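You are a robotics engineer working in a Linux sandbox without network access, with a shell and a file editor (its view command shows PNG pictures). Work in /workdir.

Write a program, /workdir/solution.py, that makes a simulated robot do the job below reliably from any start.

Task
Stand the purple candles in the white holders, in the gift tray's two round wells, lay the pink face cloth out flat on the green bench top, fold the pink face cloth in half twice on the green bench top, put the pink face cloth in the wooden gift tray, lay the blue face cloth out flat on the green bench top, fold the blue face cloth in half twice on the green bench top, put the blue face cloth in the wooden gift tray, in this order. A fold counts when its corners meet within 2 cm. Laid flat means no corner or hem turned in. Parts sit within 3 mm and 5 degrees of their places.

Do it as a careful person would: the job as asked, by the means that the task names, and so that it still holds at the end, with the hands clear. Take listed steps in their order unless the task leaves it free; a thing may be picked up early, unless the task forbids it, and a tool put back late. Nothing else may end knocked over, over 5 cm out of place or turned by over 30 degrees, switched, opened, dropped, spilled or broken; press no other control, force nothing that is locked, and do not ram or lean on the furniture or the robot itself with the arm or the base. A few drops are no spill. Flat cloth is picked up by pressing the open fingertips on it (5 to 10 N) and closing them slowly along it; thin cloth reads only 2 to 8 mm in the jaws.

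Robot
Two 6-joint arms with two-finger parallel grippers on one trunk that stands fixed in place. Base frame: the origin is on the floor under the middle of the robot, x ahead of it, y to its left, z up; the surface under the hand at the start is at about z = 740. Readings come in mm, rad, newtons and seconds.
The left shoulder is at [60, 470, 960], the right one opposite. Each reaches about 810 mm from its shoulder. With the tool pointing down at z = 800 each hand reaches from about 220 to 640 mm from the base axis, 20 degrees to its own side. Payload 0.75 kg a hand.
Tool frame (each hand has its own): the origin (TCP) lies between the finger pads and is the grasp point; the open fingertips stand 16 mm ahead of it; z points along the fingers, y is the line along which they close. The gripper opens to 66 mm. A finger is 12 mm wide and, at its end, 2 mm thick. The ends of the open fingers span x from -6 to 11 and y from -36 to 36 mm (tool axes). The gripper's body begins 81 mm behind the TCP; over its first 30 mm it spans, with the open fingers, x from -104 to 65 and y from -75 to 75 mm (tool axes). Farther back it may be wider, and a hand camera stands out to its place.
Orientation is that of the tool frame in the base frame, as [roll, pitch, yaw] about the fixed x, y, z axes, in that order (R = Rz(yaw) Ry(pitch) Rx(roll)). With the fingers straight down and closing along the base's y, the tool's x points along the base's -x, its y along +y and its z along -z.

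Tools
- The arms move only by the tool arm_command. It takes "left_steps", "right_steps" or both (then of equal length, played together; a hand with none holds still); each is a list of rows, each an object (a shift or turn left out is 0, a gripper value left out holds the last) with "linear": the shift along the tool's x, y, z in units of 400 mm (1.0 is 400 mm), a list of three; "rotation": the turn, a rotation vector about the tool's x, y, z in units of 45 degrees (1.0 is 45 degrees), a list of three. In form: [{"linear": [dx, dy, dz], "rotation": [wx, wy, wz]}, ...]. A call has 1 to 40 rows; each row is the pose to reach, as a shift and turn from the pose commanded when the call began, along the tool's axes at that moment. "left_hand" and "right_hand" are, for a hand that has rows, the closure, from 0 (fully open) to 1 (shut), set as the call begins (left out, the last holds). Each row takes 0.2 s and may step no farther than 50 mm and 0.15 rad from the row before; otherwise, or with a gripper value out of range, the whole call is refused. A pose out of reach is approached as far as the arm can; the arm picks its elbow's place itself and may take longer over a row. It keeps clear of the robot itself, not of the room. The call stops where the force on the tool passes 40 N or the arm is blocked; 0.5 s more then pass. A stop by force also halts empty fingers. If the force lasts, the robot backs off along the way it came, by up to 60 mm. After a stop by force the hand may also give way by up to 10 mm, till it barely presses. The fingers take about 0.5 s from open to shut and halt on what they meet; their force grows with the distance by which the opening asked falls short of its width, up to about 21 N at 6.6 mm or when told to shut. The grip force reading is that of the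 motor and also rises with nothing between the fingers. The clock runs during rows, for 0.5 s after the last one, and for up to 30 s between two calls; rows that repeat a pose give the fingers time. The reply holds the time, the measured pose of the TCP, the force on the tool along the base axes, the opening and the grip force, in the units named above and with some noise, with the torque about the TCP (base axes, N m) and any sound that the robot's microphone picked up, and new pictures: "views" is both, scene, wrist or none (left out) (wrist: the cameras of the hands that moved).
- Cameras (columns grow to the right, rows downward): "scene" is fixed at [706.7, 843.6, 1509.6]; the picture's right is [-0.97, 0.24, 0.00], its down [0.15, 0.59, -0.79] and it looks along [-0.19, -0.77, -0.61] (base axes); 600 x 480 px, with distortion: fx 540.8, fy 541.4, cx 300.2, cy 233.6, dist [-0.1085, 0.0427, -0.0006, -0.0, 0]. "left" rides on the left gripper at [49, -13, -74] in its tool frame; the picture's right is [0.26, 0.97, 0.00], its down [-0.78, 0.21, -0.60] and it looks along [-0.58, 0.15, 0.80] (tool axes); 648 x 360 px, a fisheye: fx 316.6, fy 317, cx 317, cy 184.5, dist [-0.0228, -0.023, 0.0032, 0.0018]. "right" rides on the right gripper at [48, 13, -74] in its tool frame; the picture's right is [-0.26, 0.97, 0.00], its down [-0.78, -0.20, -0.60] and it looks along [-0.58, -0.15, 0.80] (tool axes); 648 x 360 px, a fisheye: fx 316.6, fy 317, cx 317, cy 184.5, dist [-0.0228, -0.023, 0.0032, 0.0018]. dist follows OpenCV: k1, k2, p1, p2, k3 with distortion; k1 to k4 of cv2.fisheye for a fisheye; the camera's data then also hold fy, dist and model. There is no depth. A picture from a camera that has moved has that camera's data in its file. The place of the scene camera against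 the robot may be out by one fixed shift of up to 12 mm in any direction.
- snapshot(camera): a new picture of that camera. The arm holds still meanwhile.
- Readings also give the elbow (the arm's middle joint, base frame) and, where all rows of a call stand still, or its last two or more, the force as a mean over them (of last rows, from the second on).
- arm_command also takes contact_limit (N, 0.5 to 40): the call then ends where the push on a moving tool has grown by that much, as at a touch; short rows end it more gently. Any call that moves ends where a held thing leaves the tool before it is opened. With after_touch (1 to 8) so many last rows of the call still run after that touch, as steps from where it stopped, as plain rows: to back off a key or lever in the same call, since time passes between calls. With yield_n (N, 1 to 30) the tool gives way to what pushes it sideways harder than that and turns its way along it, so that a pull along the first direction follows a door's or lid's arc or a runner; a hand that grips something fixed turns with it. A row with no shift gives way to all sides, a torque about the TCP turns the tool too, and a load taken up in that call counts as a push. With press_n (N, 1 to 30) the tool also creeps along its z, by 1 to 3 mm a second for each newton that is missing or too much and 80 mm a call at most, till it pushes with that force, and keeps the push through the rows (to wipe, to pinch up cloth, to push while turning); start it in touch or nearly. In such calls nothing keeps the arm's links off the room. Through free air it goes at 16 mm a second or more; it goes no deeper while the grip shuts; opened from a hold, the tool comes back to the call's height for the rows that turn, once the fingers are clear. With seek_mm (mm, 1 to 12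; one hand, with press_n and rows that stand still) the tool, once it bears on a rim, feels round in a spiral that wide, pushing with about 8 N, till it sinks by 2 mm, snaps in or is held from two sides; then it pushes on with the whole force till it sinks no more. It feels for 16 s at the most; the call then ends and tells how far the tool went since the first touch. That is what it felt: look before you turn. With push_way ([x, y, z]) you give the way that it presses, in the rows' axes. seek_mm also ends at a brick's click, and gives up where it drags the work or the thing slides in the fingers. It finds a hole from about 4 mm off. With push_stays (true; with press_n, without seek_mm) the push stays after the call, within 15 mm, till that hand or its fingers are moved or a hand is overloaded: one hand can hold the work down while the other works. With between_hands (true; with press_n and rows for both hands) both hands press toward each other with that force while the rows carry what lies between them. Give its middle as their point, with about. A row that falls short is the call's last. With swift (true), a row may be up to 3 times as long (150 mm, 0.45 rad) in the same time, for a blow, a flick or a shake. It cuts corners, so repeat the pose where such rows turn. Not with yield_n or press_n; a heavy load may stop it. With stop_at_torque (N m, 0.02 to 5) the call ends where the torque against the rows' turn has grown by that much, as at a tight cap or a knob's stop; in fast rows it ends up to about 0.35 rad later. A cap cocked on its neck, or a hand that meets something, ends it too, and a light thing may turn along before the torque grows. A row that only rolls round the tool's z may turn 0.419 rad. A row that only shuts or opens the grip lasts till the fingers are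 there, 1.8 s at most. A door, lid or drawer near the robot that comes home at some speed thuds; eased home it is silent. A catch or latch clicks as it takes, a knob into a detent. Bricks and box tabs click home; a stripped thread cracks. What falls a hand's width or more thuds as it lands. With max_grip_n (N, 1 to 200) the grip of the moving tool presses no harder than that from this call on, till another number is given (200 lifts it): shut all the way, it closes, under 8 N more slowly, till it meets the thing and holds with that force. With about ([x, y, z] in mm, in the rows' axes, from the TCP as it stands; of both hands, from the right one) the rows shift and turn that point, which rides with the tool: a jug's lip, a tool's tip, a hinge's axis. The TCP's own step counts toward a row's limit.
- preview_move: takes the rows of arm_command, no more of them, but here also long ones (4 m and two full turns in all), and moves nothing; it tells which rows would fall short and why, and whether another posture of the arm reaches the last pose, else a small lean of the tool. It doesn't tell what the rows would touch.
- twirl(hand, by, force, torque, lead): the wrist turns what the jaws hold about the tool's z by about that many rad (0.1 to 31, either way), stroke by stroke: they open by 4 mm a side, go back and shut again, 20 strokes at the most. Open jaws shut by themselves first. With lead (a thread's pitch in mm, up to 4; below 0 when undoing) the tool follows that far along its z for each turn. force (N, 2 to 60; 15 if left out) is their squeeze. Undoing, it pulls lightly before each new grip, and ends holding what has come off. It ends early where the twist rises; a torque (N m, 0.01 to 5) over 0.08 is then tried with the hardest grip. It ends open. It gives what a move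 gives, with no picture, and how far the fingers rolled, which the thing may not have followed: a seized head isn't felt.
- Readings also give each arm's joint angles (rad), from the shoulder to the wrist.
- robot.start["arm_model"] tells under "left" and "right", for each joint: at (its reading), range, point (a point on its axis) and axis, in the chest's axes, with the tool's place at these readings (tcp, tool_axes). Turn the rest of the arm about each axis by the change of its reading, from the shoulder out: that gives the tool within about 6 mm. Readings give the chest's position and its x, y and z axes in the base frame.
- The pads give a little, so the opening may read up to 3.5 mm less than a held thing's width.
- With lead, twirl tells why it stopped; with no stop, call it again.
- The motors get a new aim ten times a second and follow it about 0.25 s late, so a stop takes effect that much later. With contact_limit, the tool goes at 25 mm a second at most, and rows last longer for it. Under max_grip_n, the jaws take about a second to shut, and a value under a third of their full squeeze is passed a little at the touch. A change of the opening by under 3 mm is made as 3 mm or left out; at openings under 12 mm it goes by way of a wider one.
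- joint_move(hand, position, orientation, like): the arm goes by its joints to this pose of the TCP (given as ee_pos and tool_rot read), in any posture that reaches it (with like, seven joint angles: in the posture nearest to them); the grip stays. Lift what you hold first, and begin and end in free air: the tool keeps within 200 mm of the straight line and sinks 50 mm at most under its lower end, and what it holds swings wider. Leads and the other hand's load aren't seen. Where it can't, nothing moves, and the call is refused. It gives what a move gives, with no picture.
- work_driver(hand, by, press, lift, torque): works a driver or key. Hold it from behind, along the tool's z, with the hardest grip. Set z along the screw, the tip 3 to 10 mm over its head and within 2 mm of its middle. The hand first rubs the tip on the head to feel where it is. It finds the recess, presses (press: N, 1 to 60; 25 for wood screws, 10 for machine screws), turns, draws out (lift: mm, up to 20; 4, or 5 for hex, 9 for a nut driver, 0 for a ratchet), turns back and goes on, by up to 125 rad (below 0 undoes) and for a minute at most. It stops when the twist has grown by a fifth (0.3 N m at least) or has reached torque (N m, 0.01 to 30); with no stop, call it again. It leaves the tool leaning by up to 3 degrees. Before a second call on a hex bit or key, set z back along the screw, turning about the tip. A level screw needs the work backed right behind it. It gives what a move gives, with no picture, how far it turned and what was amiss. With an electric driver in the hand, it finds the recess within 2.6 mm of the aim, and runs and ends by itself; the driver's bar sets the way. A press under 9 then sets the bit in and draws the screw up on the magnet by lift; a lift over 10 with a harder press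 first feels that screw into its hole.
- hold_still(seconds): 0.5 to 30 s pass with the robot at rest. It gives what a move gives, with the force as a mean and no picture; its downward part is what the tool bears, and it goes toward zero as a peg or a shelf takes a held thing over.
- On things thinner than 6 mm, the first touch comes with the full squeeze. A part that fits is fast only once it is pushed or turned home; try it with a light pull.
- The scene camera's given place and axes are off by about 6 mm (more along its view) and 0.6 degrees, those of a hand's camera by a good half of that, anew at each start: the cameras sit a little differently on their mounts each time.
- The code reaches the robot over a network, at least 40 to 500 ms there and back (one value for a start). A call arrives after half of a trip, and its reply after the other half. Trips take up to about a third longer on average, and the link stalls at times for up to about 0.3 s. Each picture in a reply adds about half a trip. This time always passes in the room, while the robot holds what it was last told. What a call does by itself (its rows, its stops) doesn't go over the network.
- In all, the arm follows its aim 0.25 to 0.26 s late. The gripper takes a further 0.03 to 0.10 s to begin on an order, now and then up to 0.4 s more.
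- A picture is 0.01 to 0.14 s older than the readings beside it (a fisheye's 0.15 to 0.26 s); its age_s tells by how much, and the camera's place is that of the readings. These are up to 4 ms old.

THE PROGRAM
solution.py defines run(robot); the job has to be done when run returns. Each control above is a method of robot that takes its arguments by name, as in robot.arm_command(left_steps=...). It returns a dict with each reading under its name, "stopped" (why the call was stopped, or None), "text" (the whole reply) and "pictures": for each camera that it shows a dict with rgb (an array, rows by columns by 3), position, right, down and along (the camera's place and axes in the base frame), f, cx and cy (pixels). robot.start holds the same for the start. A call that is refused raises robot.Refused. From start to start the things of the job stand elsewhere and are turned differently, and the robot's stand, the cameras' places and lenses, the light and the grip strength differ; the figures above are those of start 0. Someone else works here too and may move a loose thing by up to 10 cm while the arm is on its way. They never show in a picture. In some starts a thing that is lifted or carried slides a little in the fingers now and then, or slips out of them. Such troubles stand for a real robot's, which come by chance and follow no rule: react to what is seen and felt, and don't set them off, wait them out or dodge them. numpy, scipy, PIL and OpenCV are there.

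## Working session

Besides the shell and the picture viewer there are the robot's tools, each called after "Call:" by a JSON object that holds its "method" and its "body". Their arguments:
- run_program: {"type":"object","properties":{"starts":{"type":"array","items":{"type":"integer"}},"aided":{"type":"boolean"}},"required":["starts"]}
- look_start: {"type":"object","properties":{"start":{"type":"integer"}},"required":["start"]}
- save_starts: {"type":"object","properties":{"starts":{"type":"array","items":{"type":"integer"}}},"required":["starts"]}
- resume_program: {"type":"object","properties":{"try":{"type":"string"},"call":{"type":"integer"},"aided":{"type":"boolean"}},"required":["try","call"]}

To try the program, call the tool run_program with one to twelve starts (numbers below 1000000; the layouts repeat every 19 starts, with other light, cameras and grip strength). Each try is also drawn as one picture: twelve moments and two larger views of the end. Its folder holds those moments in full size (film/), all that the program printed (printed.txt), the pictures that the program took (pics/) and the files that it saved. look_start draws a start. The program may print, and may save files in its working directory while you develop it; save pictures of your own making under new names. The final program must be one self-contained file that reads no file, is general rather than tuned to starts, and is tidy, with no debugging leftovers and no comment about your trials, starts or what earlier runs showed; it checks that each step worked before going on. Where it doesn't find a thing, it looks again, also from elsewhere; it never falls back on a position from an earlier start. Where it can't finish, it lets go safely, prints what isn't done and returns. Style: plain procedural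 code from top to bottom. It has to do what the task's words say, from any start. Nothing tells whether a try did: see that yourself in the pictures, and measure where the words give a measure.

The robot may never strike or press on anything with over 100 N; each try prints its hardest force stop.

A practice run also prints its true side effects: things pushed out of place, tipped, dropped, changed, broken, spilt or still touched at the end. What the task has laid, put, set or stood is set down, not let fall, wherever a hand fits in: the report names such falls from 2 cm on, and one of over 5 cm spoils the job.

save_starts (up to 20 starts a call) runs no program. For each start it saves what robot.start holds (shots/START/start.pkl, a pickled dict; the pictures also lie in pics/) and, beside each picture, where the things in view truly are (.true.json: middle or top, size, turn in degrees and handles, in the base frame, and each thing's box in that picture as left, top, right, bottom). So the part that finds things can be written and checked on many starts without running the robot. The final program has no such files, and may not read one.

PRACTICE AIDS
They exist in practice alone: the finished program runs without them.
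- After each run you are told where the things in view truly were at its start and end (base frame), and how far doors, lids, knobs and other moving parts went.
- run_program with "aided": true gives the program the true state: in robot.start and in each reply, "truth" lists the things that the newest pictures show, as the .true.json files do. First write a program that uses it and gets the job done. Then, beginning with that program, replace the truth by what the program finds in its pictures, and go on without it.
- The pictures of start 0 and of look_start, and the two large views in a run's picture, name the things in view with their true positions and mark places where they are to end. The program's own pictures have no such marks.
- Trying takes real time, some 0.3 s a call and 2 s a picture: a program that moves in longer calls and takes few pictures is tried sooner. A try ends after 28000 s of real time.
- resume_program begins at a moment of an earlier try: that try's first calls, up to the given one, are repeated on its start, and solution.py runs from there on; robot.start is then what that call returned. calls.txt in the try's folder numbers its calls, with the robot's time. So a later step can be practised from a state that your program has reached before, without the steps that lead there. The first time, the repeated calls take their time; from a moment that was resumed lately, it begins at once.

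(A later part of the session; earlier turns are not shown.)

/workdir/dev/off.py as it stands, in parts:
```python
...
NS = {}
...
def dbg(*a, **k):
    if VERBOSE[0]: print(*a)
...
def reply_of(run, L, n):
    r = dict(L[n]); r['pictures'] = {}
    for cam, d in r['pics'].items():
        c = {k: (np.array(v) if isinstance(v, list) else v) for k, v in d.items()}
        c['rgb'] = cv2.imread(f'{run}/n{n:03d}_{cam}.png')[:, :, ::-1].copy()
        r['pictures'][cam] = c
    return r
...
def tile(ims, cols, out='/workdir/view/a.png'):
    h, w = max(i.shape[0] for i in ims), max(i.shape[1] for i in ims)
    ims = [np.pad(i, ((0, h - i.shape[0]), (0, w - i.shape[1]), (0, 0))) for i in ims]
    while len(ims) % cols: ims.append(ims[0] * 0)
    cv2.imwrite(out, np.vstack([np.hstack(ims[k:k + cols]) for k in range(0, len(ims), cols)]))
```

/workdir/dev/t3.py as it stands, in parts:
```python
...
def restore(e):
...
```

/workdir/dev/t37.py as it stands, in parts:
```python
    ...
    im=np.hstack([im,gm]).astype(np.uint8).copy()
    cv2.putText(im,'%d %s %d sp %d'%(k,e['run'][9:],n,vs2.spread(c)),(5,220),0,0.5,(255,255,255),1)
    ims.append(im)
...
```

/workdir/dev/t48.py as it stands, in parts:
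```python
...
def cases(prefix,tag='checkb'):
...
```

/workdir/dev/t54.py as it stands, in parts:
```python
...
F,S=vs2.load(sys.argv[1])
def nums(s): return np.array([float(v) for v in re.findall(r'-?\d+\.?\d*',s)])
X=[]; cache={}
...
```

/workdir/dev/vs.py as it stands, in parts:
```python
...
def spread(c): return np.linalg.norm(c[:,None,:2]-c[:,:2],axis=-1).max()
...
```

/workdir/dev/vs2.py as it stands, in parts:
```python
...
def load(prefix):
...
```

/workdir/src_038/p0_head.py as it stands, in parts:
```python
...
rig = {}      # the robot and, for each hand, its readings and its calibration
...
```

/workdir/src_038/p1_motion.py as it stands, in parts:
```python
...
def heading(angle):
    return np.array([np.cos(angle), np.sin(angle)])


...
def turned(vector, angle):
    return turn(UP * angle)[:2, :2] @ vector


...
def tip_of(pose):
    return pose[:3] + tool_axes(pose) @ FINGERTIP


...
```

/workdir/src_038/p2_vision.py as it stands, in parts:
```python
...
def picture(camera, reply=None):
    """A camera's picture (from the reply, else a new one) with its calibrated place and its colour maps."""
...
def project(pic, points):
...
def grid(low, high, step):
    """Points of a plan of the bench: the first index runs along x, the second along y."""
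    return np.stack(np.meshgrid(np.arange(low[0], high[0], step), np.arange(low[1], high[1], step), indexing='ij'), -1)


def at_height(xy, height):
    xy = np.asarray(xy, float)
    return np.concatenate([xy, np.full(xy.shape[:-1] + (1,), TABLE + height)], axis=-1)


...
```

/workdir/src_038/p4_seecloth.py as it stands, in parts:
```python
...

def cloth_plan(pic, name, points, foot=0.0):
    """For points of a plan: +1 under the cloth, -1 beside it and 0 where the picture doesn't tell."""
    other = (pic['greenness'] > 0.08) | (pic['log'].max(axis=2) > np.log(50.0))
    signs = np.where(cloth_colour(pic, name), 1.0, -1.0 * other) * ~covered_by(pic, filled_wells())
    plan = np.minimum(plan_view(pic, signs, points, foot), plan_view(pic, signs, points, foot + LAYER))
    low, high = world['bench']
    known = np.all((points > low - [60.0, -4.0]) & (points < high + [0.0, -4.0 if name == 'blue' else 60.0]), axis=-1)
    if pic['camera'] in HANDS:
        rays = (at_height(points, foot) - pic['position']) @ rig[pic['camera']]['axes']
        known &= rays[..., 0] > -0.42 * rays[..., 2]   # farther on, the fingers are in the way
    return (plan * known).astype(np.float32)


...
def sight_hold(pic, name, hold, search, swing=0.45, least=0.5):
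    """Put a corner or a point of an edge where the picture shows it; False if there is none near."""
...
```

```bash
cd /workdir/dev; cat vs2.py; grep -h -A1 -B3 "TRUTH arc2" ../runs/038_start25/dbg.txt | head -40
```

```text
"""vs2.py RUN: folds and tray scoops"""
import sys, glob, re, ast, numpy as np
from vs import rd, spread
def load(prefix):
    F=[]; S=[]
    for run in sorted(glob.glob(f'/workdir/runs/{prefix}*'),key=lambda r:(r.split('/')[-1][:3],int(r.split('start')[1].split('_')[0]))):
        e=None; s=None; c0=None; last2=None
        for l in open(run+'/dbg.txt'):
            m=re.match(r'\[(\d+) (\d+)s\] (.*)',l)
            if not m: continue
            n,t,x=m.groups(); n=int(n)
            if x.startswith('TRUTH folds 0'):
                c0=rd(x); e=None; s=None; nm=x.split()[3]
            elif x.startswith('VARIANTS'):
                c=c0; o=np.argsort(c[:,0]); near,far=o[:2],o[2:]
                nr,nl=near[np.argsort(c[near,1])]; fr,fl=far[np.argsort(c[far,1])]
                e=dict(run=run.split('/')[-1],n=n,pw=[],sw=[],N={},V=ast.literal_eval(x[9:]),name=nm); F.append(e); idx=[nr,fr,fl,nl]; e['flat']=c[idx]; s=None
            elif e is None: continue
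            elif x.startswith('SCOOPV'):
                s=dict(run=e['run'],n=n,V=ast.literal_eval(x[7:]),before=last2,N={},stop=0); S.append(s)
            elif x.startswith('TRUTH'):
                tag=x.split()[1]+(x.split()[2] if x.split()[1]=='folds' else '')
                c=rd(x)[idx]
                if tag=='folds2': last2=c
                if s is not None:
                    if tag not in s: s[tag]=c; s['N'][tag]=n
                elif tag not in e: e[tag]=c; e['N'][tag]=n
            elif x.startswith('pinched'): e['pw'].append(float(x.split()[-1]))
            elif x.startswith('scooped'):
                d=s if s is not None else e
                d['w']=float(x.split(' W ')[1].split()[0]); d['depth']=float(x.split('depth ')[1].split()[0]); d['z']=float(x.split(' z ')[1].split()[0]); d['lean']=float(x.split()[-1]); d['N']['sc']=n
            elif x.startswith('goals'): e['g']=ast.literal_eval(x.split('gathered')[1].strip())
            elif x.startswith('lifted W'): s['lw']=float(x.split()[-1])
            elif x.startswith('STOPPED') and 'force' in x and 'as much' not in x: (s if s is not None else e)['stop']=n
            elif 'CARRY FAILED' in x: (s if s is not None else e)['slip']=n
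    return F,S
if __name__=='__main__':
    f=lambda v:'%3d,%3d'%(v[0],v[1])
    F,S=load(sys.argv[1])
    for e in sorted(F,key=lambda e:e['V'].get('slack',0)):
        s='%s %3d %s sl%2d '%(e['run'][9:].rjust(3),e['n'],e['name'][0],e['V'].get('slack',0))+' '.join('%.1f'%w for w in e['pw'])
        if 'folds1' in e:
            c=e['folds1']; s+=' g%-8s F1 L %s R %s'%(str(e.get('g')).replace(' ',''),f(c[2]-c[3]),f(c[1]-c[0]))
        if 'w' in e: s+=' | w%.1f'%e['w']
        if 'folds2' in e:
            c=e['folds2']; s+=' '+' '.join(f(c[k]-c[0]) for k in (1,2,3))+' (%d)'%spread(c)
        if 'slip' in e: s+=' SLIP'
        if 'stop' in e: s+=' STOP%d'%e['stop']
        print(s)
    print()
    for e in sorted(S,key=lambda e:(e['V']['s3'],e['V']['grip3'],e['V']['down'],e['V']['up'])):
        V=e['V']; s='%s %3d %s g%3d d%.2f u%.2f (%2d)'%(e['run'][9:].rjust(3),e['n'],V['s3'],V['grip3'],V['down'],V['up'],spread(e['before']))
        if 'w' in e: s+=' z%4.1f d%4.1f l%.2f w%4.1f'%(e['z'],e['depth'],e['lean'],e['w'])
        if 'lifted' in e: s+=' lw%4.1f z %s (%d)'%(e['lw'],e['lifted'][:,2].astype(int).tolist(),spread(e['lifted']))
        for k in ('folds2','folds3'):
            if k in e: s+=' %s(%d)'%(k,spread(e[k])); break
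        if 'slip' in e: s+=' SLIP'
        if e['stop']: s+=' STOP%d'%e['stop']
        print(s)
[202 466s] TRUTH dragged pink 277,50,7 341,286,11 325,276,30 288,46,10 sides [245, 19, 233, 12] spread 245 open 0.49 top 33
[202 466s] tail [275.6  54.8] True W 5.70 tip [358.2 261.6 754.5]
[203 470s] quiet sight left [275.6  54.8] [ 5. -1.] 0.50
[203 470s] TRUTH arc2 pink 277,48,8 299,140,85 277,126,90 288,44,10 sides [95, 26, 83, 12] spread 96 open 0.29 top 90
[204 473s] fold 2 at [326.   74.7 774. ] W 4.60 edge [275.6  54.8] False
--
[275 660s] TRUTH dragged pink 324,267,38 291,37,17 274,47,4 339,285,10 sides [232, 20, 247, 23] spread 252 open 0.50 top 38
[275 660s] tail [272.2  51.4] True W 5.70 tip [356.7 260.2 756.3]
[276 664s] quiet sight left [272.2  51.4] [6. 7.] 0.53
[276 664s] TRUTH arc2 pink 269,115,83 292,37,17 274,47,4 300,142,77 sides [81, 21, 98, 41] spread 105 open 0.30 top 84
[277 667s] fold 2 at [322.4  70.4 775.8] W 5.40 edge [272.2  51.4] False
--
[373 919s] TRUTH dragged blue 329,269,28 335,283,15 287,38,8 300,40,17 sides [15, 250, 13, 231] spread 249 open 0.50 top 36
[373 919s] tail [282.8  41.1] True W 4.90 tip [361.4 258.9 756.9]
[374 924s] quiet sight left [282.8  41.1] [5. 2.] 0.49
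[374 924s] TRUTH arc2 blue 277,113,76 298,130,84 287,39,8 301,40,17 sides [27, 92, 14, 77] spread 91 open 0.30 top 92
[375 926s] fold 2 at [332.8  61.9 776.5] W 4.30 edge [282.8  41.1] False
--
[458 1149s] TRUTH dragged blue 283,31,8 295,28,12 326,254,22 330,271,3 sides [12, 228, 17, 245] spread 245 open 0.50 top 29
[458 1149s] tail [279.2  35.9] True W 5.40 tip [357.8 252.7 749.6]
[459 1153s] quiet sight left [279.2  35.9] [ 6. 12.] 0.49
[459 1153s] TRUTH arc2 blue 283,31,8 296,28,12 267,100,73 281,127,82 sides [13, 78, 30, 96] spread 100 open 0.29 top 92
[460 1156s] fold 2 at [329.1  54.3 778.9] W 5.40 edge [279.2  35.9] False
```

```bash
cd /workdir; python3 - <<'E'
s=open('src/p4_seecloth.py').read()
old="""        rays = (at_height(points, foot) - pic['position']) @ rig[pic['camera']]['axes']
        known &= rays[..., 0] > -0.42 * rays[..., 2]   # farther on, the fingers are in the way
"""
new="""        known &= clear_of_fingers(pic, at_height(points, foot))
"""
assert old in s
s=s.replace(old,new)
s=s.replace('''def cloth_plan(''','''def clear_of_fingers(pic, points):
    """Whether a hand's camera sees these points past its fingers and past the cloth in them."""
    arm = rig[pic['camera']]
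    rays, tip = (points - pic['position']) @ arm['axes'], (tip_of(arm['pose']) - pic['position']) @ arm['axes']
    aside = np.abs(rays[..., 1] / rays[..., 2] - tip[1] / tip[2]) - arm['width'] / 2 / tip[2]
    return -rays[..., 0] / rays[..., 2] < np.interp(aside, [-0.06, -0.04, 0.0, 0.6], [1.2, 0.41, 0.41, 0.64])


def cloth_plan(''')
open('src/p4_seecloth.py','w').write(s)
E
cd dev; cat > t60.py <<'E'
from t3 import *
import vs2, re
def nums(s): return np.array([float(v) for v in re.findall(r'-?\d+\.?\d*',s)])
F,S=vs2.load(sys.argv[1]); ims=[]; X=[]
last=[]
NS['dbg']=lambda *a: last.append(a)
for e in F:
    if 'arc2' not in e: continue
    run='../runs/'+e['run']; L=load(run); n=e['N']['arc2']; D=open(run+'/dbg.txt').read().split('\n')
    l=[x for x in D if x.startswith('[%d '%n) and 'quiet sight left' in x][0]; v=nums(l.split('left')[1])
    restore(L[n]); pic=picture('left',reply_of(run,L,n))
    axis=heading(np.pi/2-0.07); forward=turned(axis,-np.pi/2)
    corner={'place':v[:2].copy(),'sides':[(forward,axis),(axis,forward)],'inset':38.0}
    ok=sight_hold(pic,e['name'],corner,22,0.2,0.0); sc=last[-1][-1]
    c=e['arc2']; t=c[0,:2]
    X.append(np.r_[sc,v[:2]-t,corner['place']-t,c[1,:2]-t])
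    print(e['run'][-2:],n,e['name'],'%.2f'%sc,v[:2]-t,corner['place']-t,'fr-nr',c[1,:2]-t)
    im=np.clip(255*(pic['rgb'][:,:,::-1]/255.)**0.75,0,255).astype(np.uint8).copy()
    pts=grid(v[:2]-70,v[:2]+70,3.0).reshape(-1,2); free=clear_of_fingers(pic,at_height(pts,0.0))
    for p in project(pic,at_height(pts[~free],0.0)): cv2.circle(im,(int(p[0]),int(p[1])),0,(0,0,255),1)
    for p in project(pic,c[:2]): cv2.circle(im,(int(p[0]),int(p[1])),3,(0,255,255),1)
    p=project(pic,at_height(corner['place'],3.0)); cv2.drawMarker(im,(int(p[0]),int(p[1])),(255,255,255),0,10,1)
    cv2.putText(im,'%s %d %.2f'%(e['run'][-2:],n,sc),(255,350),0,0.6,(255,255,255),2); ims.append(im[:,250:648])
X=np.array(X); print(X.mean(0),X.std(0)); tile(ims[::3][:16],4)
E
python3 t60.py 038
```

```text
25 203 pink 0.93 [-1.4  6.8] [ 1.6 -2.2] fr-nr [11. -4.]
25 276 pink 0.94 [-1.8  4.4] [ 2.2 -1.6] fr-nr [ 18. -10.]
25 374 blue 0.99 [-4.2  2.1] [ 1.8 -2.9] fr-nr [14.  1.]
25 459 blue 0.88 [-3.8  4.9] [ 3.2 -2.1] fr-nr [13. -3.]
30 203 pink 0.94 [-1.9  5.3] [0.1 2.3] fr-nr [ 4. 11.]
30 280 pink 0.88 [-7.2  7.7] [-0.2  4.7] fr-nr [-3.  7.]
30 355 blue 0.96 [-4.   5.9] [0.  3.9] fr-nr [-4.  8.]
30 451 blue 0.82 [-3.   2.7] [ 4.  -4.3] fr-nr [ 2. -5.]
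32 206 pink 0.99 [0.5 7.3] [3.5 1.3] fr-nr [ 2. 10.]
32 293 blue 0.91 [0.7 6.5] [1.7 0.5] fr-nr [-6. 11.]
32 397 blue 0.99 [-1.7  7.7] [ 2.3 -3.3] fr-nr [0. 0.]
34 207 pink 0.90 [-0.5  6.8] [-2.5  5.8] fr-nr [-7.  8.]
34 319 pink 0.71 [-5.2 15.4] [1.8 0.4] fr-nr [-2.  1.]
34 395 blue 0.84 [-7.3  7.8] [ 0.7 -1.2] fr-nr [-3.  1.]
34 479 blue 0.92 [-5.2  9.1] [ 0.8 -1.9] fr-nr [-4. -1.]
35 188 pink 0.97 [-4.4 -8.7] [1.6 0.3] fr-nr [6. 2.]
35 262 pink 0.98 [-6.9 -3.9] [3.1 1.1] fr-nr [4. 4.]
35 382 blue 0.95 [-5.6 -7.8] [ 4.4 -0.8] fr-nr [3. 0.]
35 455 blue 0.98 [-2.9 -0.9] [3.1 0.1] fr-nr [10.  6.]
36 178 pink 0.95 [-10.3  -3.8] [ 2.7 -0.8] fr-nr [-3.  8.]
36 275 pink 0.98 [-13.9  -6.6] [ 3.1 -1.6] fr-nr [-2.  8.]
36 352 blue 0.96 [-11.6  -4.6] [ 4.4 -1.6] fr-nr [-2.  7.]
36 436 blue 0.89 [14.  -6.9] [-4.   3.1] fr-nr [-6.  8.]
37 299 pink 0.96 [5.7 3.6] [ 2.7 -5.4] fr-nr [3. 2.]
37 430 pink 0.99 [6.9 1.4] [ 2.9 -5.6] fr-nr [5. 3.]
38 160 pink 0.98 [4.  5.6] [ 3.  -3.4] fr-nr [5. 1.]
38 318 pink 0.82 [3.5 5. ] [ 3.5 -2. ] fr-nr [ 12. -10.]
39 153 pink 0.88 [-5.3  7.6] [-0.3  1.6] fr-nr [-1.  8.]
39 237 pink 0.64 [-8.4 11.8] [ 0.6 -0.2] fr-nr [0. 2.]
39 313 blue 0.69 [-14.   11.2] [-3.   2.2] fr-nr [-5.  4.]
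39 412 blue 0.80 [-10.3   4.2] [-3.3  2.2] fr-nr [-4.  4.]
39 514 blue 0.72 [-13.2  11.4] [-6.2  5.4] fr-nr [-6.  9.]
40 305 pink 0.95 [  6.2 -10.7] [-0.8  1.3] fr-nr [14. -4.]
42 219 pink 0.67 [-5.2  9.6] [ 0.8 -5.4] fr-nr [-2. -4.]
42 346 pink 0.71 [-3.9  8.8] [ 1.1 -0.2] fr-nr [2. 1.]
42 483 blue 0.66 [-4.7  6.2] [0.3 0.2] fr-nr [ 4. -4.]
50 146 pink 0.95 [-10.3   1.3] [-3.3 -1.7] fr-nr [-5.  2.]
50 230 pink 0.97 [-3.3 -0.9] [ 2.7 -2.9] fr-nr [3. 1.]
50 306 blue 0.98 [-11.9   2.3] [-2.9 -0.7] fr-nr [-6.  4.]
50 379 blue 0.79 [-19.8   6. ] [-3.8  4. ] fr-nr [-8. 11.]
50 434 blue 0.71 [-22.7  12.2] [-10.7   0.2] fr-nr [-13.   7.]
[ 0.88 -4.74  3.75  0.55 -0.27  1.05  2.8 ] [0.11 6.98 6.18 3.13 2.81 6.89 5.37]
```

View /workdir/view/a.png

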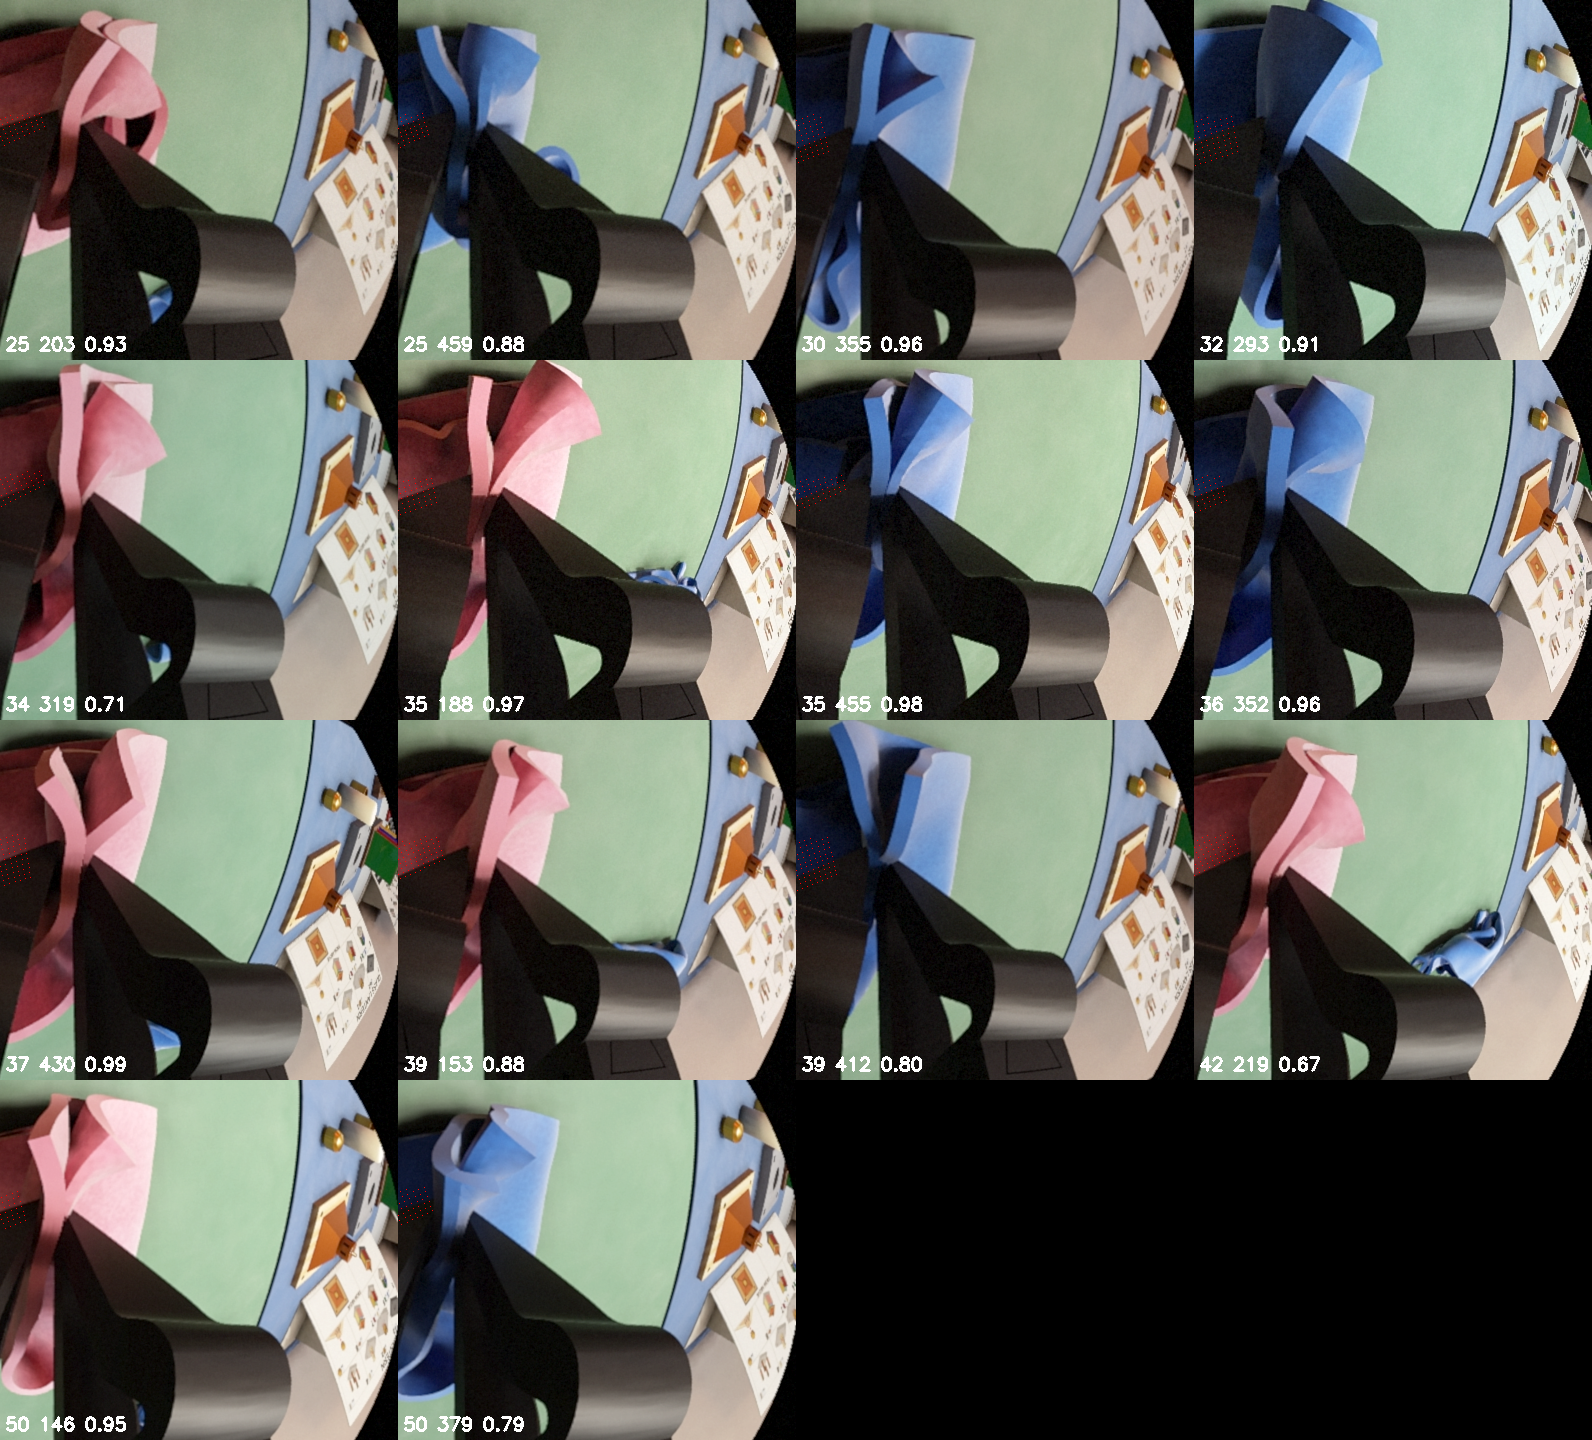

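```bash
cd /workdir/dev; sed -i 's/ims.append(im\[:,250:648\])/ims.append(im[:,0:450])/; s/(255,350)/(5,350)/; s/tile(ims\[::3\]\[:16\],4)/tile([ims[k] for k in (0,12,29,33,35,40)],3)/' t60.py; python3 t60.py 038 | tail -1
```

```text
[ 0.88 -4.74  3.75  0.55 -0.27  1.05  2.8 ] [0.11 6.98 6.18 3.13 2.81 6.89 5.37]
```

View /workdir/view/a.png

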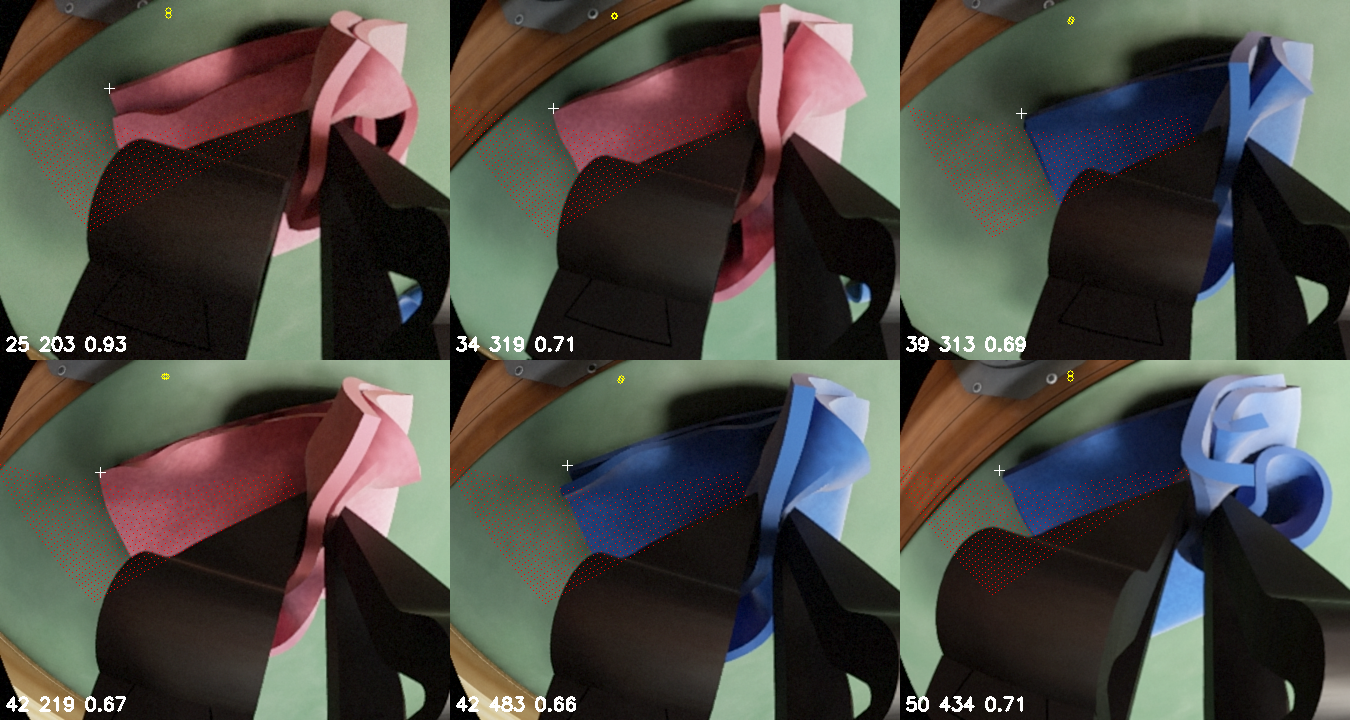

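```bash
cd /workdir/dev; cat > t61.py <<'E'
from t48 import *
E=cases(sys.argv[1],sys.argv[2]) if sys.argv[2]=='checkb' else None
if E is None:
    E=cases(sys.argv[1]); 
    for e in E: e['n']-=1
ims=[]; print(len(E))
for k in map(int,sys.argv[4:]):
    e=E[k]; restore(e['L'][e['n']]); pic=picture('right',reply_of(e['run'],e['L'],e['n']))
    c=e['c'][np.argsort(e['c'][:,2])]; m=project(pic,c.mean(0)); Z=3; h=62
    x0,y0=int(m[0])-h,int(m[1])-h-10
    im=cv2.warpAffine(pic['rgb'][:,:,::-1].copy(),np.array([[Z,0,-x0*Z],[0,Z,-y0*Z]],float),(2*h*Z,2*h*Z),flags=cv2.INTER_CUBIC)
    im=np.clip(255*(im/255.)**0.7,0,255).astype(np.uint8).copy()
    for j,p in enumerate(project(pic,c)): cv2.putText(im,str(j),(int((p[0]-x0)*Z)-3,int((p[1]-y0)*Z)+4),0,0.4,(0,255,255),1)
    cv2.putText(im,'%d %s %d sp %d'%(k,e['run'][-2:],e['n'],vs2.spread(c)),(3,365),0,0.5,(255,255,255),1); ims.append(im)
tile(ims,int(sys.argv[3]))
E
python3 t61.py 038 checka 4 0 1 4 5 10 11 16 17 24 25 30 31
```

```text
77
```

View /workdir/view/a.png

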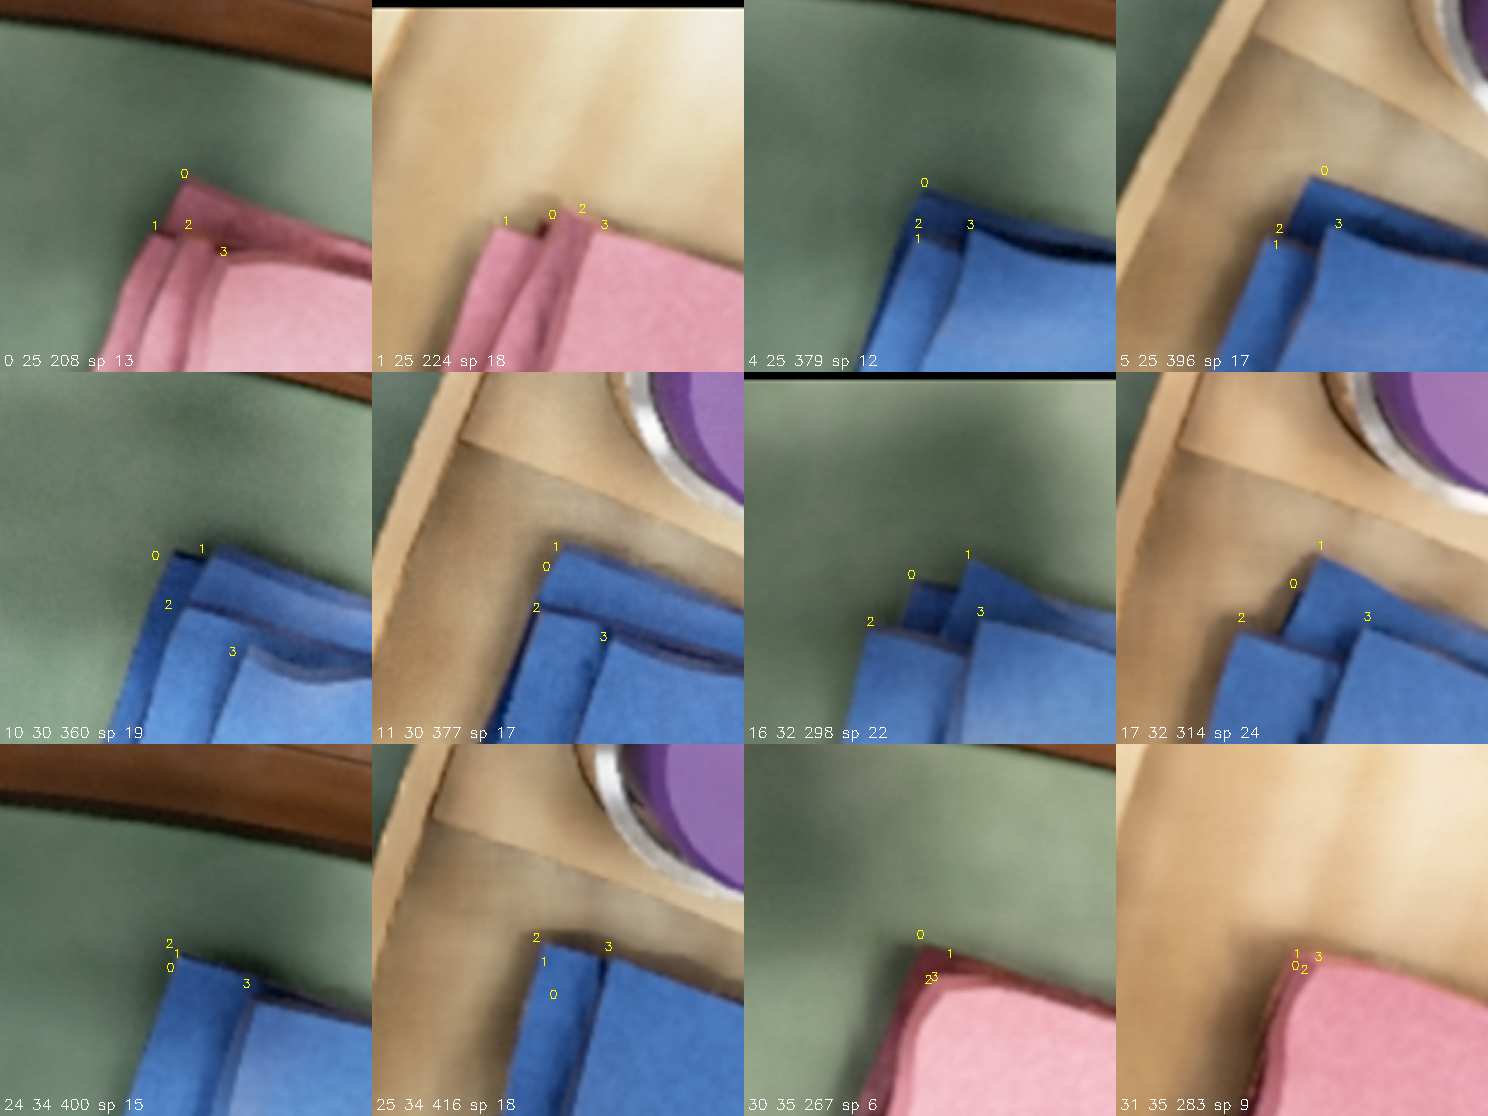

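```bash
cd /workdir/dev; cat > t62.py <<'E'
import numpy as np
r=np.random.default_rng(0); N=100000
def sp(c): return np.linalg.norm(c[:,:,None]-c[:,None],axis=-1).max((1,2))
T=np.array([(4.6,4.3),(0.4,-2.6),(-0.1,-0.3),(-4.9,-1.4)])
def sim(sR=(7,4.5),sL=(4,4.5),sT=(3.5,4),k=0.6,st=1.9):
    n=lambda s:r.normal(size=(N,2))*s
    m=-k*T
    eR=m[1]-m[0]+n(sR); eL=m[2]-m[3]+n(sL)
    low=np.stack([0*eR,eR],1); up=np.stack([eL,0*eL],1)
    d=low.min(1)-up.min(1); d=d-d.mean(0)+(low.mean((0,1))*0)+n(sT)
    up=up+d[:,None]; up=up-up.mean((0,1))+low.mean((0,1))+(m[2:].mean(0)-m[:2].mean(0))
    c=np.concatenate([low,up],1); t=c+T+r.normal(size=(N,4,2))*st
    return sp(c),sp(t)
for name,kw in [('now',{}),('k0',dict(k=0)),('k1',dict(k=1)),('R4',dict(sR=(4,4))),('R3L3',dict(sR=(3,3),sL=(3,3))),('R4,T2',dict(sR=(4,4),sT=(2,2)))]:
    b,t=sim(**kw); ok=np.maximum(b,t)<=20
    s=name+' ok %.3f'%ok.mean()
    for se,thr in ((2,16),(3,16),(3,18)):
        acc=(b+r.normal(size=N)*se<thr); acc2=acc&(t+r.normal(size=N)*se<thr+1)
        s+=' | se%d thr%d acc %.2f ok %.3f; both acc %.2f ok %.3f'%(se,thr,acc.mean(),ok[acc].mean(),acc2.mean(),ok[acc2].mean())
    print(s)
E
python3 t62.py
```

```text
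now ok 0.916 | se2 thr16 acc 0.79 ok 0.970; both acc 0.69 ok 0.999 | se3 thr16 acc 0.77 ok 0.967; both acc 0.65 ok 0.996 | se3 thr18 acc 0.86 ok 0.958; both acc 0.78 ok 0.989
k0 ok 0.823 | se2 thr16 acc 0.89 ok 0.872; both acc 0.61 ok 0.997 | se3 thr16 acc 0.87 ok 0.871; both acc 0.57 ok 0.989 | se3 thr18 acc 0.93 ok 0.856; both acc 0.71 ok 0.971
k1 ok 0.855 | se2 thr16 acc 0.59 ok 0.987; both acc 0.54 ok 0.999 | se3 thr16 acc 0.58 ok 0.979; both acc 0.52 ok 0.994 | se3 thr18 acc 0.72 ok 0.964; both acc 0.67 ok 0.982
R4 ok 0.967 | se2 thr16 acc 0.88 ok 0.988; both acc 0.81 ok 1.000 | se3 thr16 acc 0.85 ok 0.988; both acc 0.76 ok 0.999 | se3 thr18 acc 0.92 ok 0.984; both acc 0.87 ok 0.995
R3L3 ok 0.988 | se2 thr16 acc 0.93 ok 0.994; both acc 0.89 ok 1.000 | se3 thr16 acc 0.91 ok 0.994; both acc 0.84 ok 0.999 | se3 thr18 acc 0.96 ok 0.993; both acc 0.93 ok 0.998
R4,T2 ok 0.992 | se2 thr16 acc 0.94 ok 0.996; both acc 0.90 ok 1.000 | se3 thr16 acc 0.91 ok 0.996; both acc 0.85 ok 0.999 | se3 thr18 acc 0.96 ok 0.995; both acc 0.94 ok 0.999
```

```bash
cd /workdir/dev; cat > t63.py <<'E'
import numpy as np
from scipy.optimize import minimize
r=np.random.default_rng(0); N=40000
def sp(c): return np.linalg.norm(c[:,:,None]-c[:,None],axis=-1).max((1,2))
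T=np.array([(4.6,4.3),(0.4,-2.6),(-0.1,-0.3),(-4.9,-1.4)])
Z=[r.normal(size=(N,2)) for _ in range(3)]; ZT=r.normal(size=(N,4,2))
def sim(p,tot=-6.6,sR=(7,4.5),sL=(4,4.5),sT=(3.5,4),st=1.9):
    rx,lx,s,tx,ty=p
    eR=np.array([rx,0.6+s])+Z[0]*sR; eL=np.array([lx,tot-0.6-s])+Z[1]*sL
    low=np.stack([0*eR,eR],1); up=np.stack([eL,0*eL],1)
    d=low.min(1)-up.min(1); up=up+d[:,None]+(Z[2]*sT)[:,None]
    up=up-up.mean((0,1))+low.mean((0,1))+[tx,ty]
    c=np.concatenate([low,up],1); t=c+T+ZT*st
    f1=np.maximum(np.hypot(eR[:,0],6.4+s+Z[0][:,1]*4),np.hypot(eL[:,0],-14+s-Z[1][:,1]*5))
    return sp(c),sp(t),f1
def cost(p,w,**k):
    b,t,f=sim(p,**k); m=np.maximum(np.maximum(b,t),f*w); return (1/(1+np.exp(-(m-19)))).mean()
for w in (0,1):
  for tot in (-6.6,-12):
    o=minimize(lambda p:cost(p,w,tot=tot),np.zeros(5),method='Powell',options=dict(xtol=0.1,ftol=1e-3)); b,t,f=sim(o.x,tot=tot)
    print(w,tot,o.x.round(1),'ok %.3f f1ok %.3f'%((np.maximum(b,t)<=20).mean(),(f<=20).mean()),b.mean().round(1),t.mean().round(1))
E
python3 t63.py; python3 vs2.py 038 | head -60
```

```text
0 -6.6 [ 2.6 -1.4 -0.5  3.5  0.3] ok 0.868 f1ok 0.827 13.1 14.6
0 -12 [ 2.6 -1.4 -2.9  3.5  0.6] ok 0.775 f1ok 0.691 14.4 16.4
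1 -6.6 [ 1.7 -1.1  2.2  3.3 -0.2] ok 0.847 f1ok 0.914 14.1 15.0
1 -12 [ 1.8 -1.1  0.4  3.4  0.4] ok 0.729 f1ok 0.868 15.8 16.9
 25 257 p sl15 4.1 2.4 g[28,24]  F1 L   3,-12 R  19, -4 | w6.2  16,-11   3, -1   3,  3 (19)
 30 184 p sl15 4.0 3.6 6.9 g[42,25]  F1 L  31, -1 R   2, 10 | w5.9   3, 11  42,-15  12,  8 (46)
 30 432 b sl15 4.0 3.3 g[23,22]  F1 L  -4,-15 R   2, -5 | w5.6   2, -5   0, -1   9, 12 (18)
 32 187 p sl15 3.6 4.2 g[22,26]  F1 L   3, -4 R   2, 11 | w9.8  -1,  9   9, -8  -1,  9 (19)
 32 274 b sl15 4.2 4.8 g[26,24]  F1 L  -3, -6 R  -6, 12 | w9.0  -7, 10   9, -6   0, 14 (22)
 32 378 b sl15 4.5 4.2 g[25,24]  F1 L   1,-11 R  -1,  2 | w7.6  -3,  0  -5,  3  -2, 10 (10)
 34 188 p sl15 4.7 8.6 g[24,21]  F1 L   2, -8 R  -8,  8 | w6.6  -7,  6  -2, -3  -3, 14 (17)
 34 376 b sl15 4.7 4.3 g[25,26]  F1 L   0, -9 R  -4,  3 | w6.6  -5,  1  -9, -1  -7, 14 (15)
 34 460 b sl15 4.7 3.5 g[24,28]  F1 L   3, -8 R  -2,  0 | w6.2  -4, -1  -4, -2   1, 13 (15)
 36 159 p sl15 3.8 3.8 g[26,26]  F1 L   2, -4 R  -4, 11 | w4.5  -5,  5  -9,-12  -7,  4 (17)
 36 333 b sl15 3.1 3.8 g[25,24]  F1 L   8, -4 R  -2,  9 | w5.9  -6,  6  -1,-15  -7,  0 (21)
 36 417 b sl15 4.2 4.2 g[38,24]  F1 L  -5, -1 R  -5,  9 | w9.1 -11,  7  -3, -3   1, 12 (15)
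 37 280 p sl15 3.0 2.5 3.0 5.3 g[24,28]  F1 L   1, -9 R   3,  4 | w7.4   2,  2  16, -6   6,  9 (18)
 37 411 p sl15 3.9 3.0 g[28,22]  F1 L   8,-10 R   5, -4 | w6.7   5,  3  16,-12   4,  7 (22)
 37 488 b sl15 4.4 3.7
 39 218 p sl15 4.6 4.3 g[24,25]  F1 L   2, -7 R  -1,  3 | w6.5  -3,  2  -2,  2  -7, 20 (21)
 40 286 p sl15 3.1 2.6 g[22,26]  F1 L   5, -8 R  14, -2 | w6.1  14, -5  13,-12   3,  1 (17)
 42 200 p sl15 4.0 4.3 g[27,26]  F1 L  -6,-12 R  -2, -1 | w8.5  -2, -4  -3,  5   0,  7 (11)
 42 464 b sl15 4.0 4.3 g[22,26]  F1 L  -5,-12 R   4,  0 | w6.3  -2, -3  -9,  2  -1,  5 (9)
 50 127 p sl15 4.2 3.4 g[27,23]  F1 L   1, -5 R  -5,  3 | w5.6  -4,  2  -2,-13  -1,  0 (15)
 50 287 b sl15 2.9 3.8 g[25,25]  F1 L   4, -4 R  -6,  5 | w7.4  -7,  5   1,-15  -3,  3 (21)
 50 415 b sl15 2.6 4.3 g[21,28]  F1 L   0, -1 R -13,  3 | w8.0 -14,  6 -10,-10  -7, 11 (21)
 25 184 p sl25 3.8 3.0 g[25,30]  F1 L   1,-16 R  10,  3 | w6.2  12, -4   7,  2   8,  9 (13)
 25 355 b sl25 3.5 3.2 g[27,27]  F1 L   2,-15 R  13,  5 | w5.7  12,  1   6,  0   3, 10 (12)
 25 440 b sl25 3.2 3.0 g[18,28]  F1 L   5,-18 R  12,  2 | w5.7  13, -4  10, -5   3,  7 (14)
 30 261 p sl25 4.3 4.0 g[23,24]  F1 L   1, -6 R  -4, 10 | w6.6  -5,  5  -1, -3  -4, 11 (14)
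 30 336 b sl25 3.6 4.3 g[21,24]  F1 L  -1,-20 R  -5, 10 | w5.6  -6,  8   6,  4   9, 17 (19)
 34 300 p sl25 4.3 3.1 g[25,22]  F1 L  -3,-10 R  -3,  3 | w7.0  -2, -1  -8,  6  -2, 10 (11)
 35 169 p sl25 4.0 3.6 g[19,23]  F1 L   1,-19 R   4,  6 | w8.0   6, -1   1,  0  -5, -1 (11)
 35 243 p sl25 2.8 4.0 g[24,18]  F1 L   2,-21 R   3,  7 | w8.8   0,  5   5,  1   0,  0 (6)
 35 363 b sl25 4.0 4.4 g[23,26]  F1 L   1,-16 R   2,  2 | w4.8   3, -3  -7,  0  -9, 15 (21)
 35 436 b sl25 4.0 2.8 g[23,23]  F1 L   4,-20 R   7, 12 | w6.8  15, -2   0,  8  -1,  6 (18)
 36 256 p sl25 4.2 3.8 g[27,23]  F1 L   1, -7 R  -4, 12 | w5.6  -5,  3 -13,-11  -9,  0 (17)
 38 141 p sl25 3.1 4.0 g[19,25]  F1 L  -2,-21 R   4,  5 | w7.1   6, -1   8,  9   8, 12 (14)
 38 299 p sl25 4.0 3.4 g[25,29]  F1 L  -9,-16 R  13, -5 | w6.7  10,-10  -7,  2   5,  4 (20)
 39 134 p sl25 4.1 3.8 g[26,25]  F1 L  -2, -7 R  -3, 13 | w6.0  -5,  8  -9,  1  -6, 11 (12)
 39 294 b sl25 3.6 2.6 g[25,20]  F1 L   1, -6 R  -7, 10 | w5.8  -4,  3 -10,  3  -9, 18 (20)
 39 393 b sl25 3.8 4.3 g[24,23]  F1 L  -8,-13 R  -7,  8 | w4.6  -4,  2 -13,  6  -7, 12 (14)
 39 495 b sl25 3.6 2.9 g[24,22]  F1 L   1, -8 R  -8, 10 | w5.5  -9,  7 -12,  1 -11, 14 (17)
 42 327 p sl25 3.8 4.0 g[24,24]  F1 L  -7,-15 R   1,  6 | w7.6   0,  0  -1,  3   4,  9 (9)
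 50 211 p sl25 3.8 2.9 g[24,34]  F1 L  -2,-16 R   2,  3 | w6.6   5, -4   4,  3  10,  3 (10)
 50 360 b sl25 3.0 3.8 6.6 g[26,25]  F1 L  11, -4 R  -8, 14 | w7.7 -12, 12 -23,  1 -25, 27 (36)

 25 209 D g  9 d0.90 u0.65 (13) z 3.4 d35.3 l-0.20 w16.5 lw13.2 z [44, 63, 72, 75] (21) folds3(18)
 34 325 D g  9 d0.90 u0.65 (11) z 1.9 d31.9 l-0.20 w14.0 lw12.9 z [45, 50, 70, 86] (37) folds3(18)
 34 401 D g  9 d0.90 u0.65 (15) z 2.1 d31.2 l-0.20 w12.5 lw 9.8 z [54, 63, 71, 74] (27) folds3(18)
 35 388 D g  9 d0.90 u0.65 (21) z 3.9 d33.4 l-0.20 w14.8 lw14.4 z [43, 53, 67, 77] (32) folds3(26)
 36 184 D g  9 d0.90 u0.65 (17) z 1.0 d31.7 l-0.20 w10.5 lw10.1 z [54, 56, 52, 84] (23) folds3(19)
 38 166 D g  9 d0.90 u0.65 (14) z 6.7 d33.2 l-0.20 w14.7 lw13.4 z [36, 42, 71, 76] (26) folds3(15) STOP173
 39 319 D g  9 d0.90 u0.65 (20) z 3.9 d34.8 l-0.20 w12.0 lw11.5 z [36, 57, 65, 71] (36) folds3(22)
 39 520 D g  9 d0.90 u0.65 (17) z 4.0 d30.7 l-0.20 w12.0 lw 9.1 z [51, 55, 65, 71] (25) folds3(25)
 50 312 D g  9 d0.90 u0.65 (21) z-3.2 d31.9 l-0.20 w11.7 lw 9.1 z [52, 57, 87, 79] (20) folds3(22)
 32 212 D g200 d0.90 u0.65 (19) z 1.5 d36.0 l-0.10 w 9.2 lw 8.4 z [55, 61, 77, 81] (18) folds3(19) STOP218
 34 213 D g200 d0.90 u0.65 (17) z 2.1 d34.1 l-0.20 w 9.0 lw 8.2 z [48, 51, 63, 70] (21) folds3(16)
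 36 358 D g200 d0.90 u0.65 (21) z 1.0 d32.2 l-0.20 w 8.8 lw 8.4 z [47, 51, 50, 63] (30) folds3(21)
 36 442 D g200 d0.90 u0.65 (15) z 0.7 d33.4 l-0.20 w 8.4 lw 7.7 z [51, 61, 75, 73] (26) folds3(18)
 39 243 D g200 d0.90 u0.65 (21) z 3.8 d32.2 l-0.20 w11.3 lw10.6 z [43, 49, 67, 74] (37) folds3(24)
 32 299 E g  9 d0.90 u0.65 (22) z 1.1 d46.4 l-0.05 w14.0 lw12.6 z [39, 59, 78, 75] (21) folds3(24) STOP305
 34 485 E g  9 d0.90 u0.65 (15) z 1.8 d45.8 l-0.20 w15.2 lw13.7 z [41, 45, 56, 79] (27) folds3(16)
 35 268 E g  9 d0.90 u0.65 ( 6) z 4.6 d43.4 l-0.05 w15.2 lw13.6 z [37, 46, 74, 87] (19) folds3(9)
```

```bash
cd /workdir/dev; cat > t64.py <<'E'
import numpy as np
r=np.random.default_rng(0); N=100000
def sp(c): return np.linalg.norm(c[:,:,None]-c[:,None],axis=-1).max((1,2))
T=np.array([(4.6,4.3),(0.4,-2.6),(-0.1,-0.3),(-4.9,-1.4)])
Z=[r.normal(size=(N,2)) for _ in range(3)]; ZT=r.normal(size=(N,4,2))
def sim(p,tot=-6.6,sR=(7,4.5),sL=(4,4.5),sT=(3.5,4),st=1.9):
    rx,lx,s,tx,ty=p
    eR=np.array([rx,0.6+s])+Z[0]*sR; eL=np.array([lx,tot-0.6-s])+Z[1]*sL
    low=np.stack([0*eR,eR],1); up=np.stack([eL,0*eL],1)
    d=low.min(1)-up.min(1); up=up+d[:,None]+(Z[2]*sT)[:,None]
    up=up-up.mean((0,1))+low.mean((0,1))+[tx,ty]
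    c=np.concatenate([low,up],1); t=c+T+ZT*st
    return c,t,eR,eL
def seen(c,se):
    # silhouette supports + top corner
    D=np.array([[np.cos(a),np.sin(a)] for a in (0.35,0.785,1.22)])
    S=np.stack([c[np.arange(N),(c@d).argmin(1)] for d in D]+[c[:,3]],1)
    return sp(S)+r.normal(size=N)*se
for p in ([1.7,-1.1,2.2,3.3,-0.2],[3,-2,2.2,5,1],[4,-3,2.2,6,2]):
  c,t,eR,eL=sim(p); ok=np.maximum(sp(c),sp(t))<=20; print(p,'ok %.3f'%ok.mean())
  for se in (1.5,2.5):
    for tb,tt in ((18,18),(17,17),(16,16)):
        acc=(seen(c,se)<tb)&(seen(t,se)<tt)
        g=acc&(np.abs(eR[:,0]+r.normal(size=N)*2.5-p[0])<9)&(np.abs(eL[:,0]+r.normal(size=N)*2.5-p[1])<9)
        print('  se',se,tb,tt,'acc %.2f ok %.3f'%(acc.mean(),ok[acc].mean()),'| F1 gate acc %.2f ok %.3f'%(g.mean(),ok[g].mean()))
E
python3 t64.py
```

```text
[1.7, -1.1, 2.2, 3.3, -0.2] ok 0.844
  se 1.5 18 18 acc 0.83 ok 0.910 | F1 gate acc 0.62 ok 0.955
  se 1.5 17 17 acc 0.78 ok 0.913 | F1 gate acc 0.58 ok 0.957
  se 1.5 16 16 acc 0.71 ok 0.914 | F1 gate acc 0.53 ok 0.959
  se 2.5 18 18 acc 0.80 ok 0.908 | F1 gate acc 0.59 ok 0.952
  se 2.5 17 17 acc 0.74 ok 0.910 | F1 gate acc 0.55 ok 0.954
  se 2.5 16 16 acc 0.67 ok 0.913 | F1 gate acc 0.50 ok 0.957
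[3, -2, 2.2, 5, 1] ok 0.825
  se 1.5 18 18 acc 0.76 ok 0.935 | F1 gate acc 0.57 ok 0.970
  se 1.5 17 17 acc 0.70 ok 0.937 | F1 gate acc 0.52 ok 0.973
  se 1.5 16 16 acc 0.62 ok 0.939 | F1 gate acc 0.47 ok 0.975
  se 2.5 18 18 acc 0.73 ok 0.930 | F1 gate acc 0.55 ok 0.966
  se 2.5 17 17 acc 0.67 ok 0.934 | F1 gate acc 0.49 ok 0.970
  se 2.5 16 16 acc 0.59 ok 0.937 | F1 gate acc 0.44 ok 0.973
[4, -3, 2.2, 6, 2] ok 0.774
  se 1.5 18 18 acc 0.68 ok 0.943 | F1 gate acc 0.51 ok 0.977
  se 1.5 17 17 acc 0.61 ok 0.946 | F1 gate acc 0.45 ok 0.980
  se 1.5 16 16 acc 0.53 ok 0.947 | F1 gate acc 0.39 ok 0.982
  se 2.5 18 18 acc 0.65 ok 0.935 | F1 gate acc 0.48 ok 0.969
  se 2.5 17 17 acc 0.58 ok 0.940 | F1 gate acc 0.43 ok 0.975
  se 2.5 16 16 acc 0.51 ok 0.945 | F1 gate acc 0.38 ok 0.979
```

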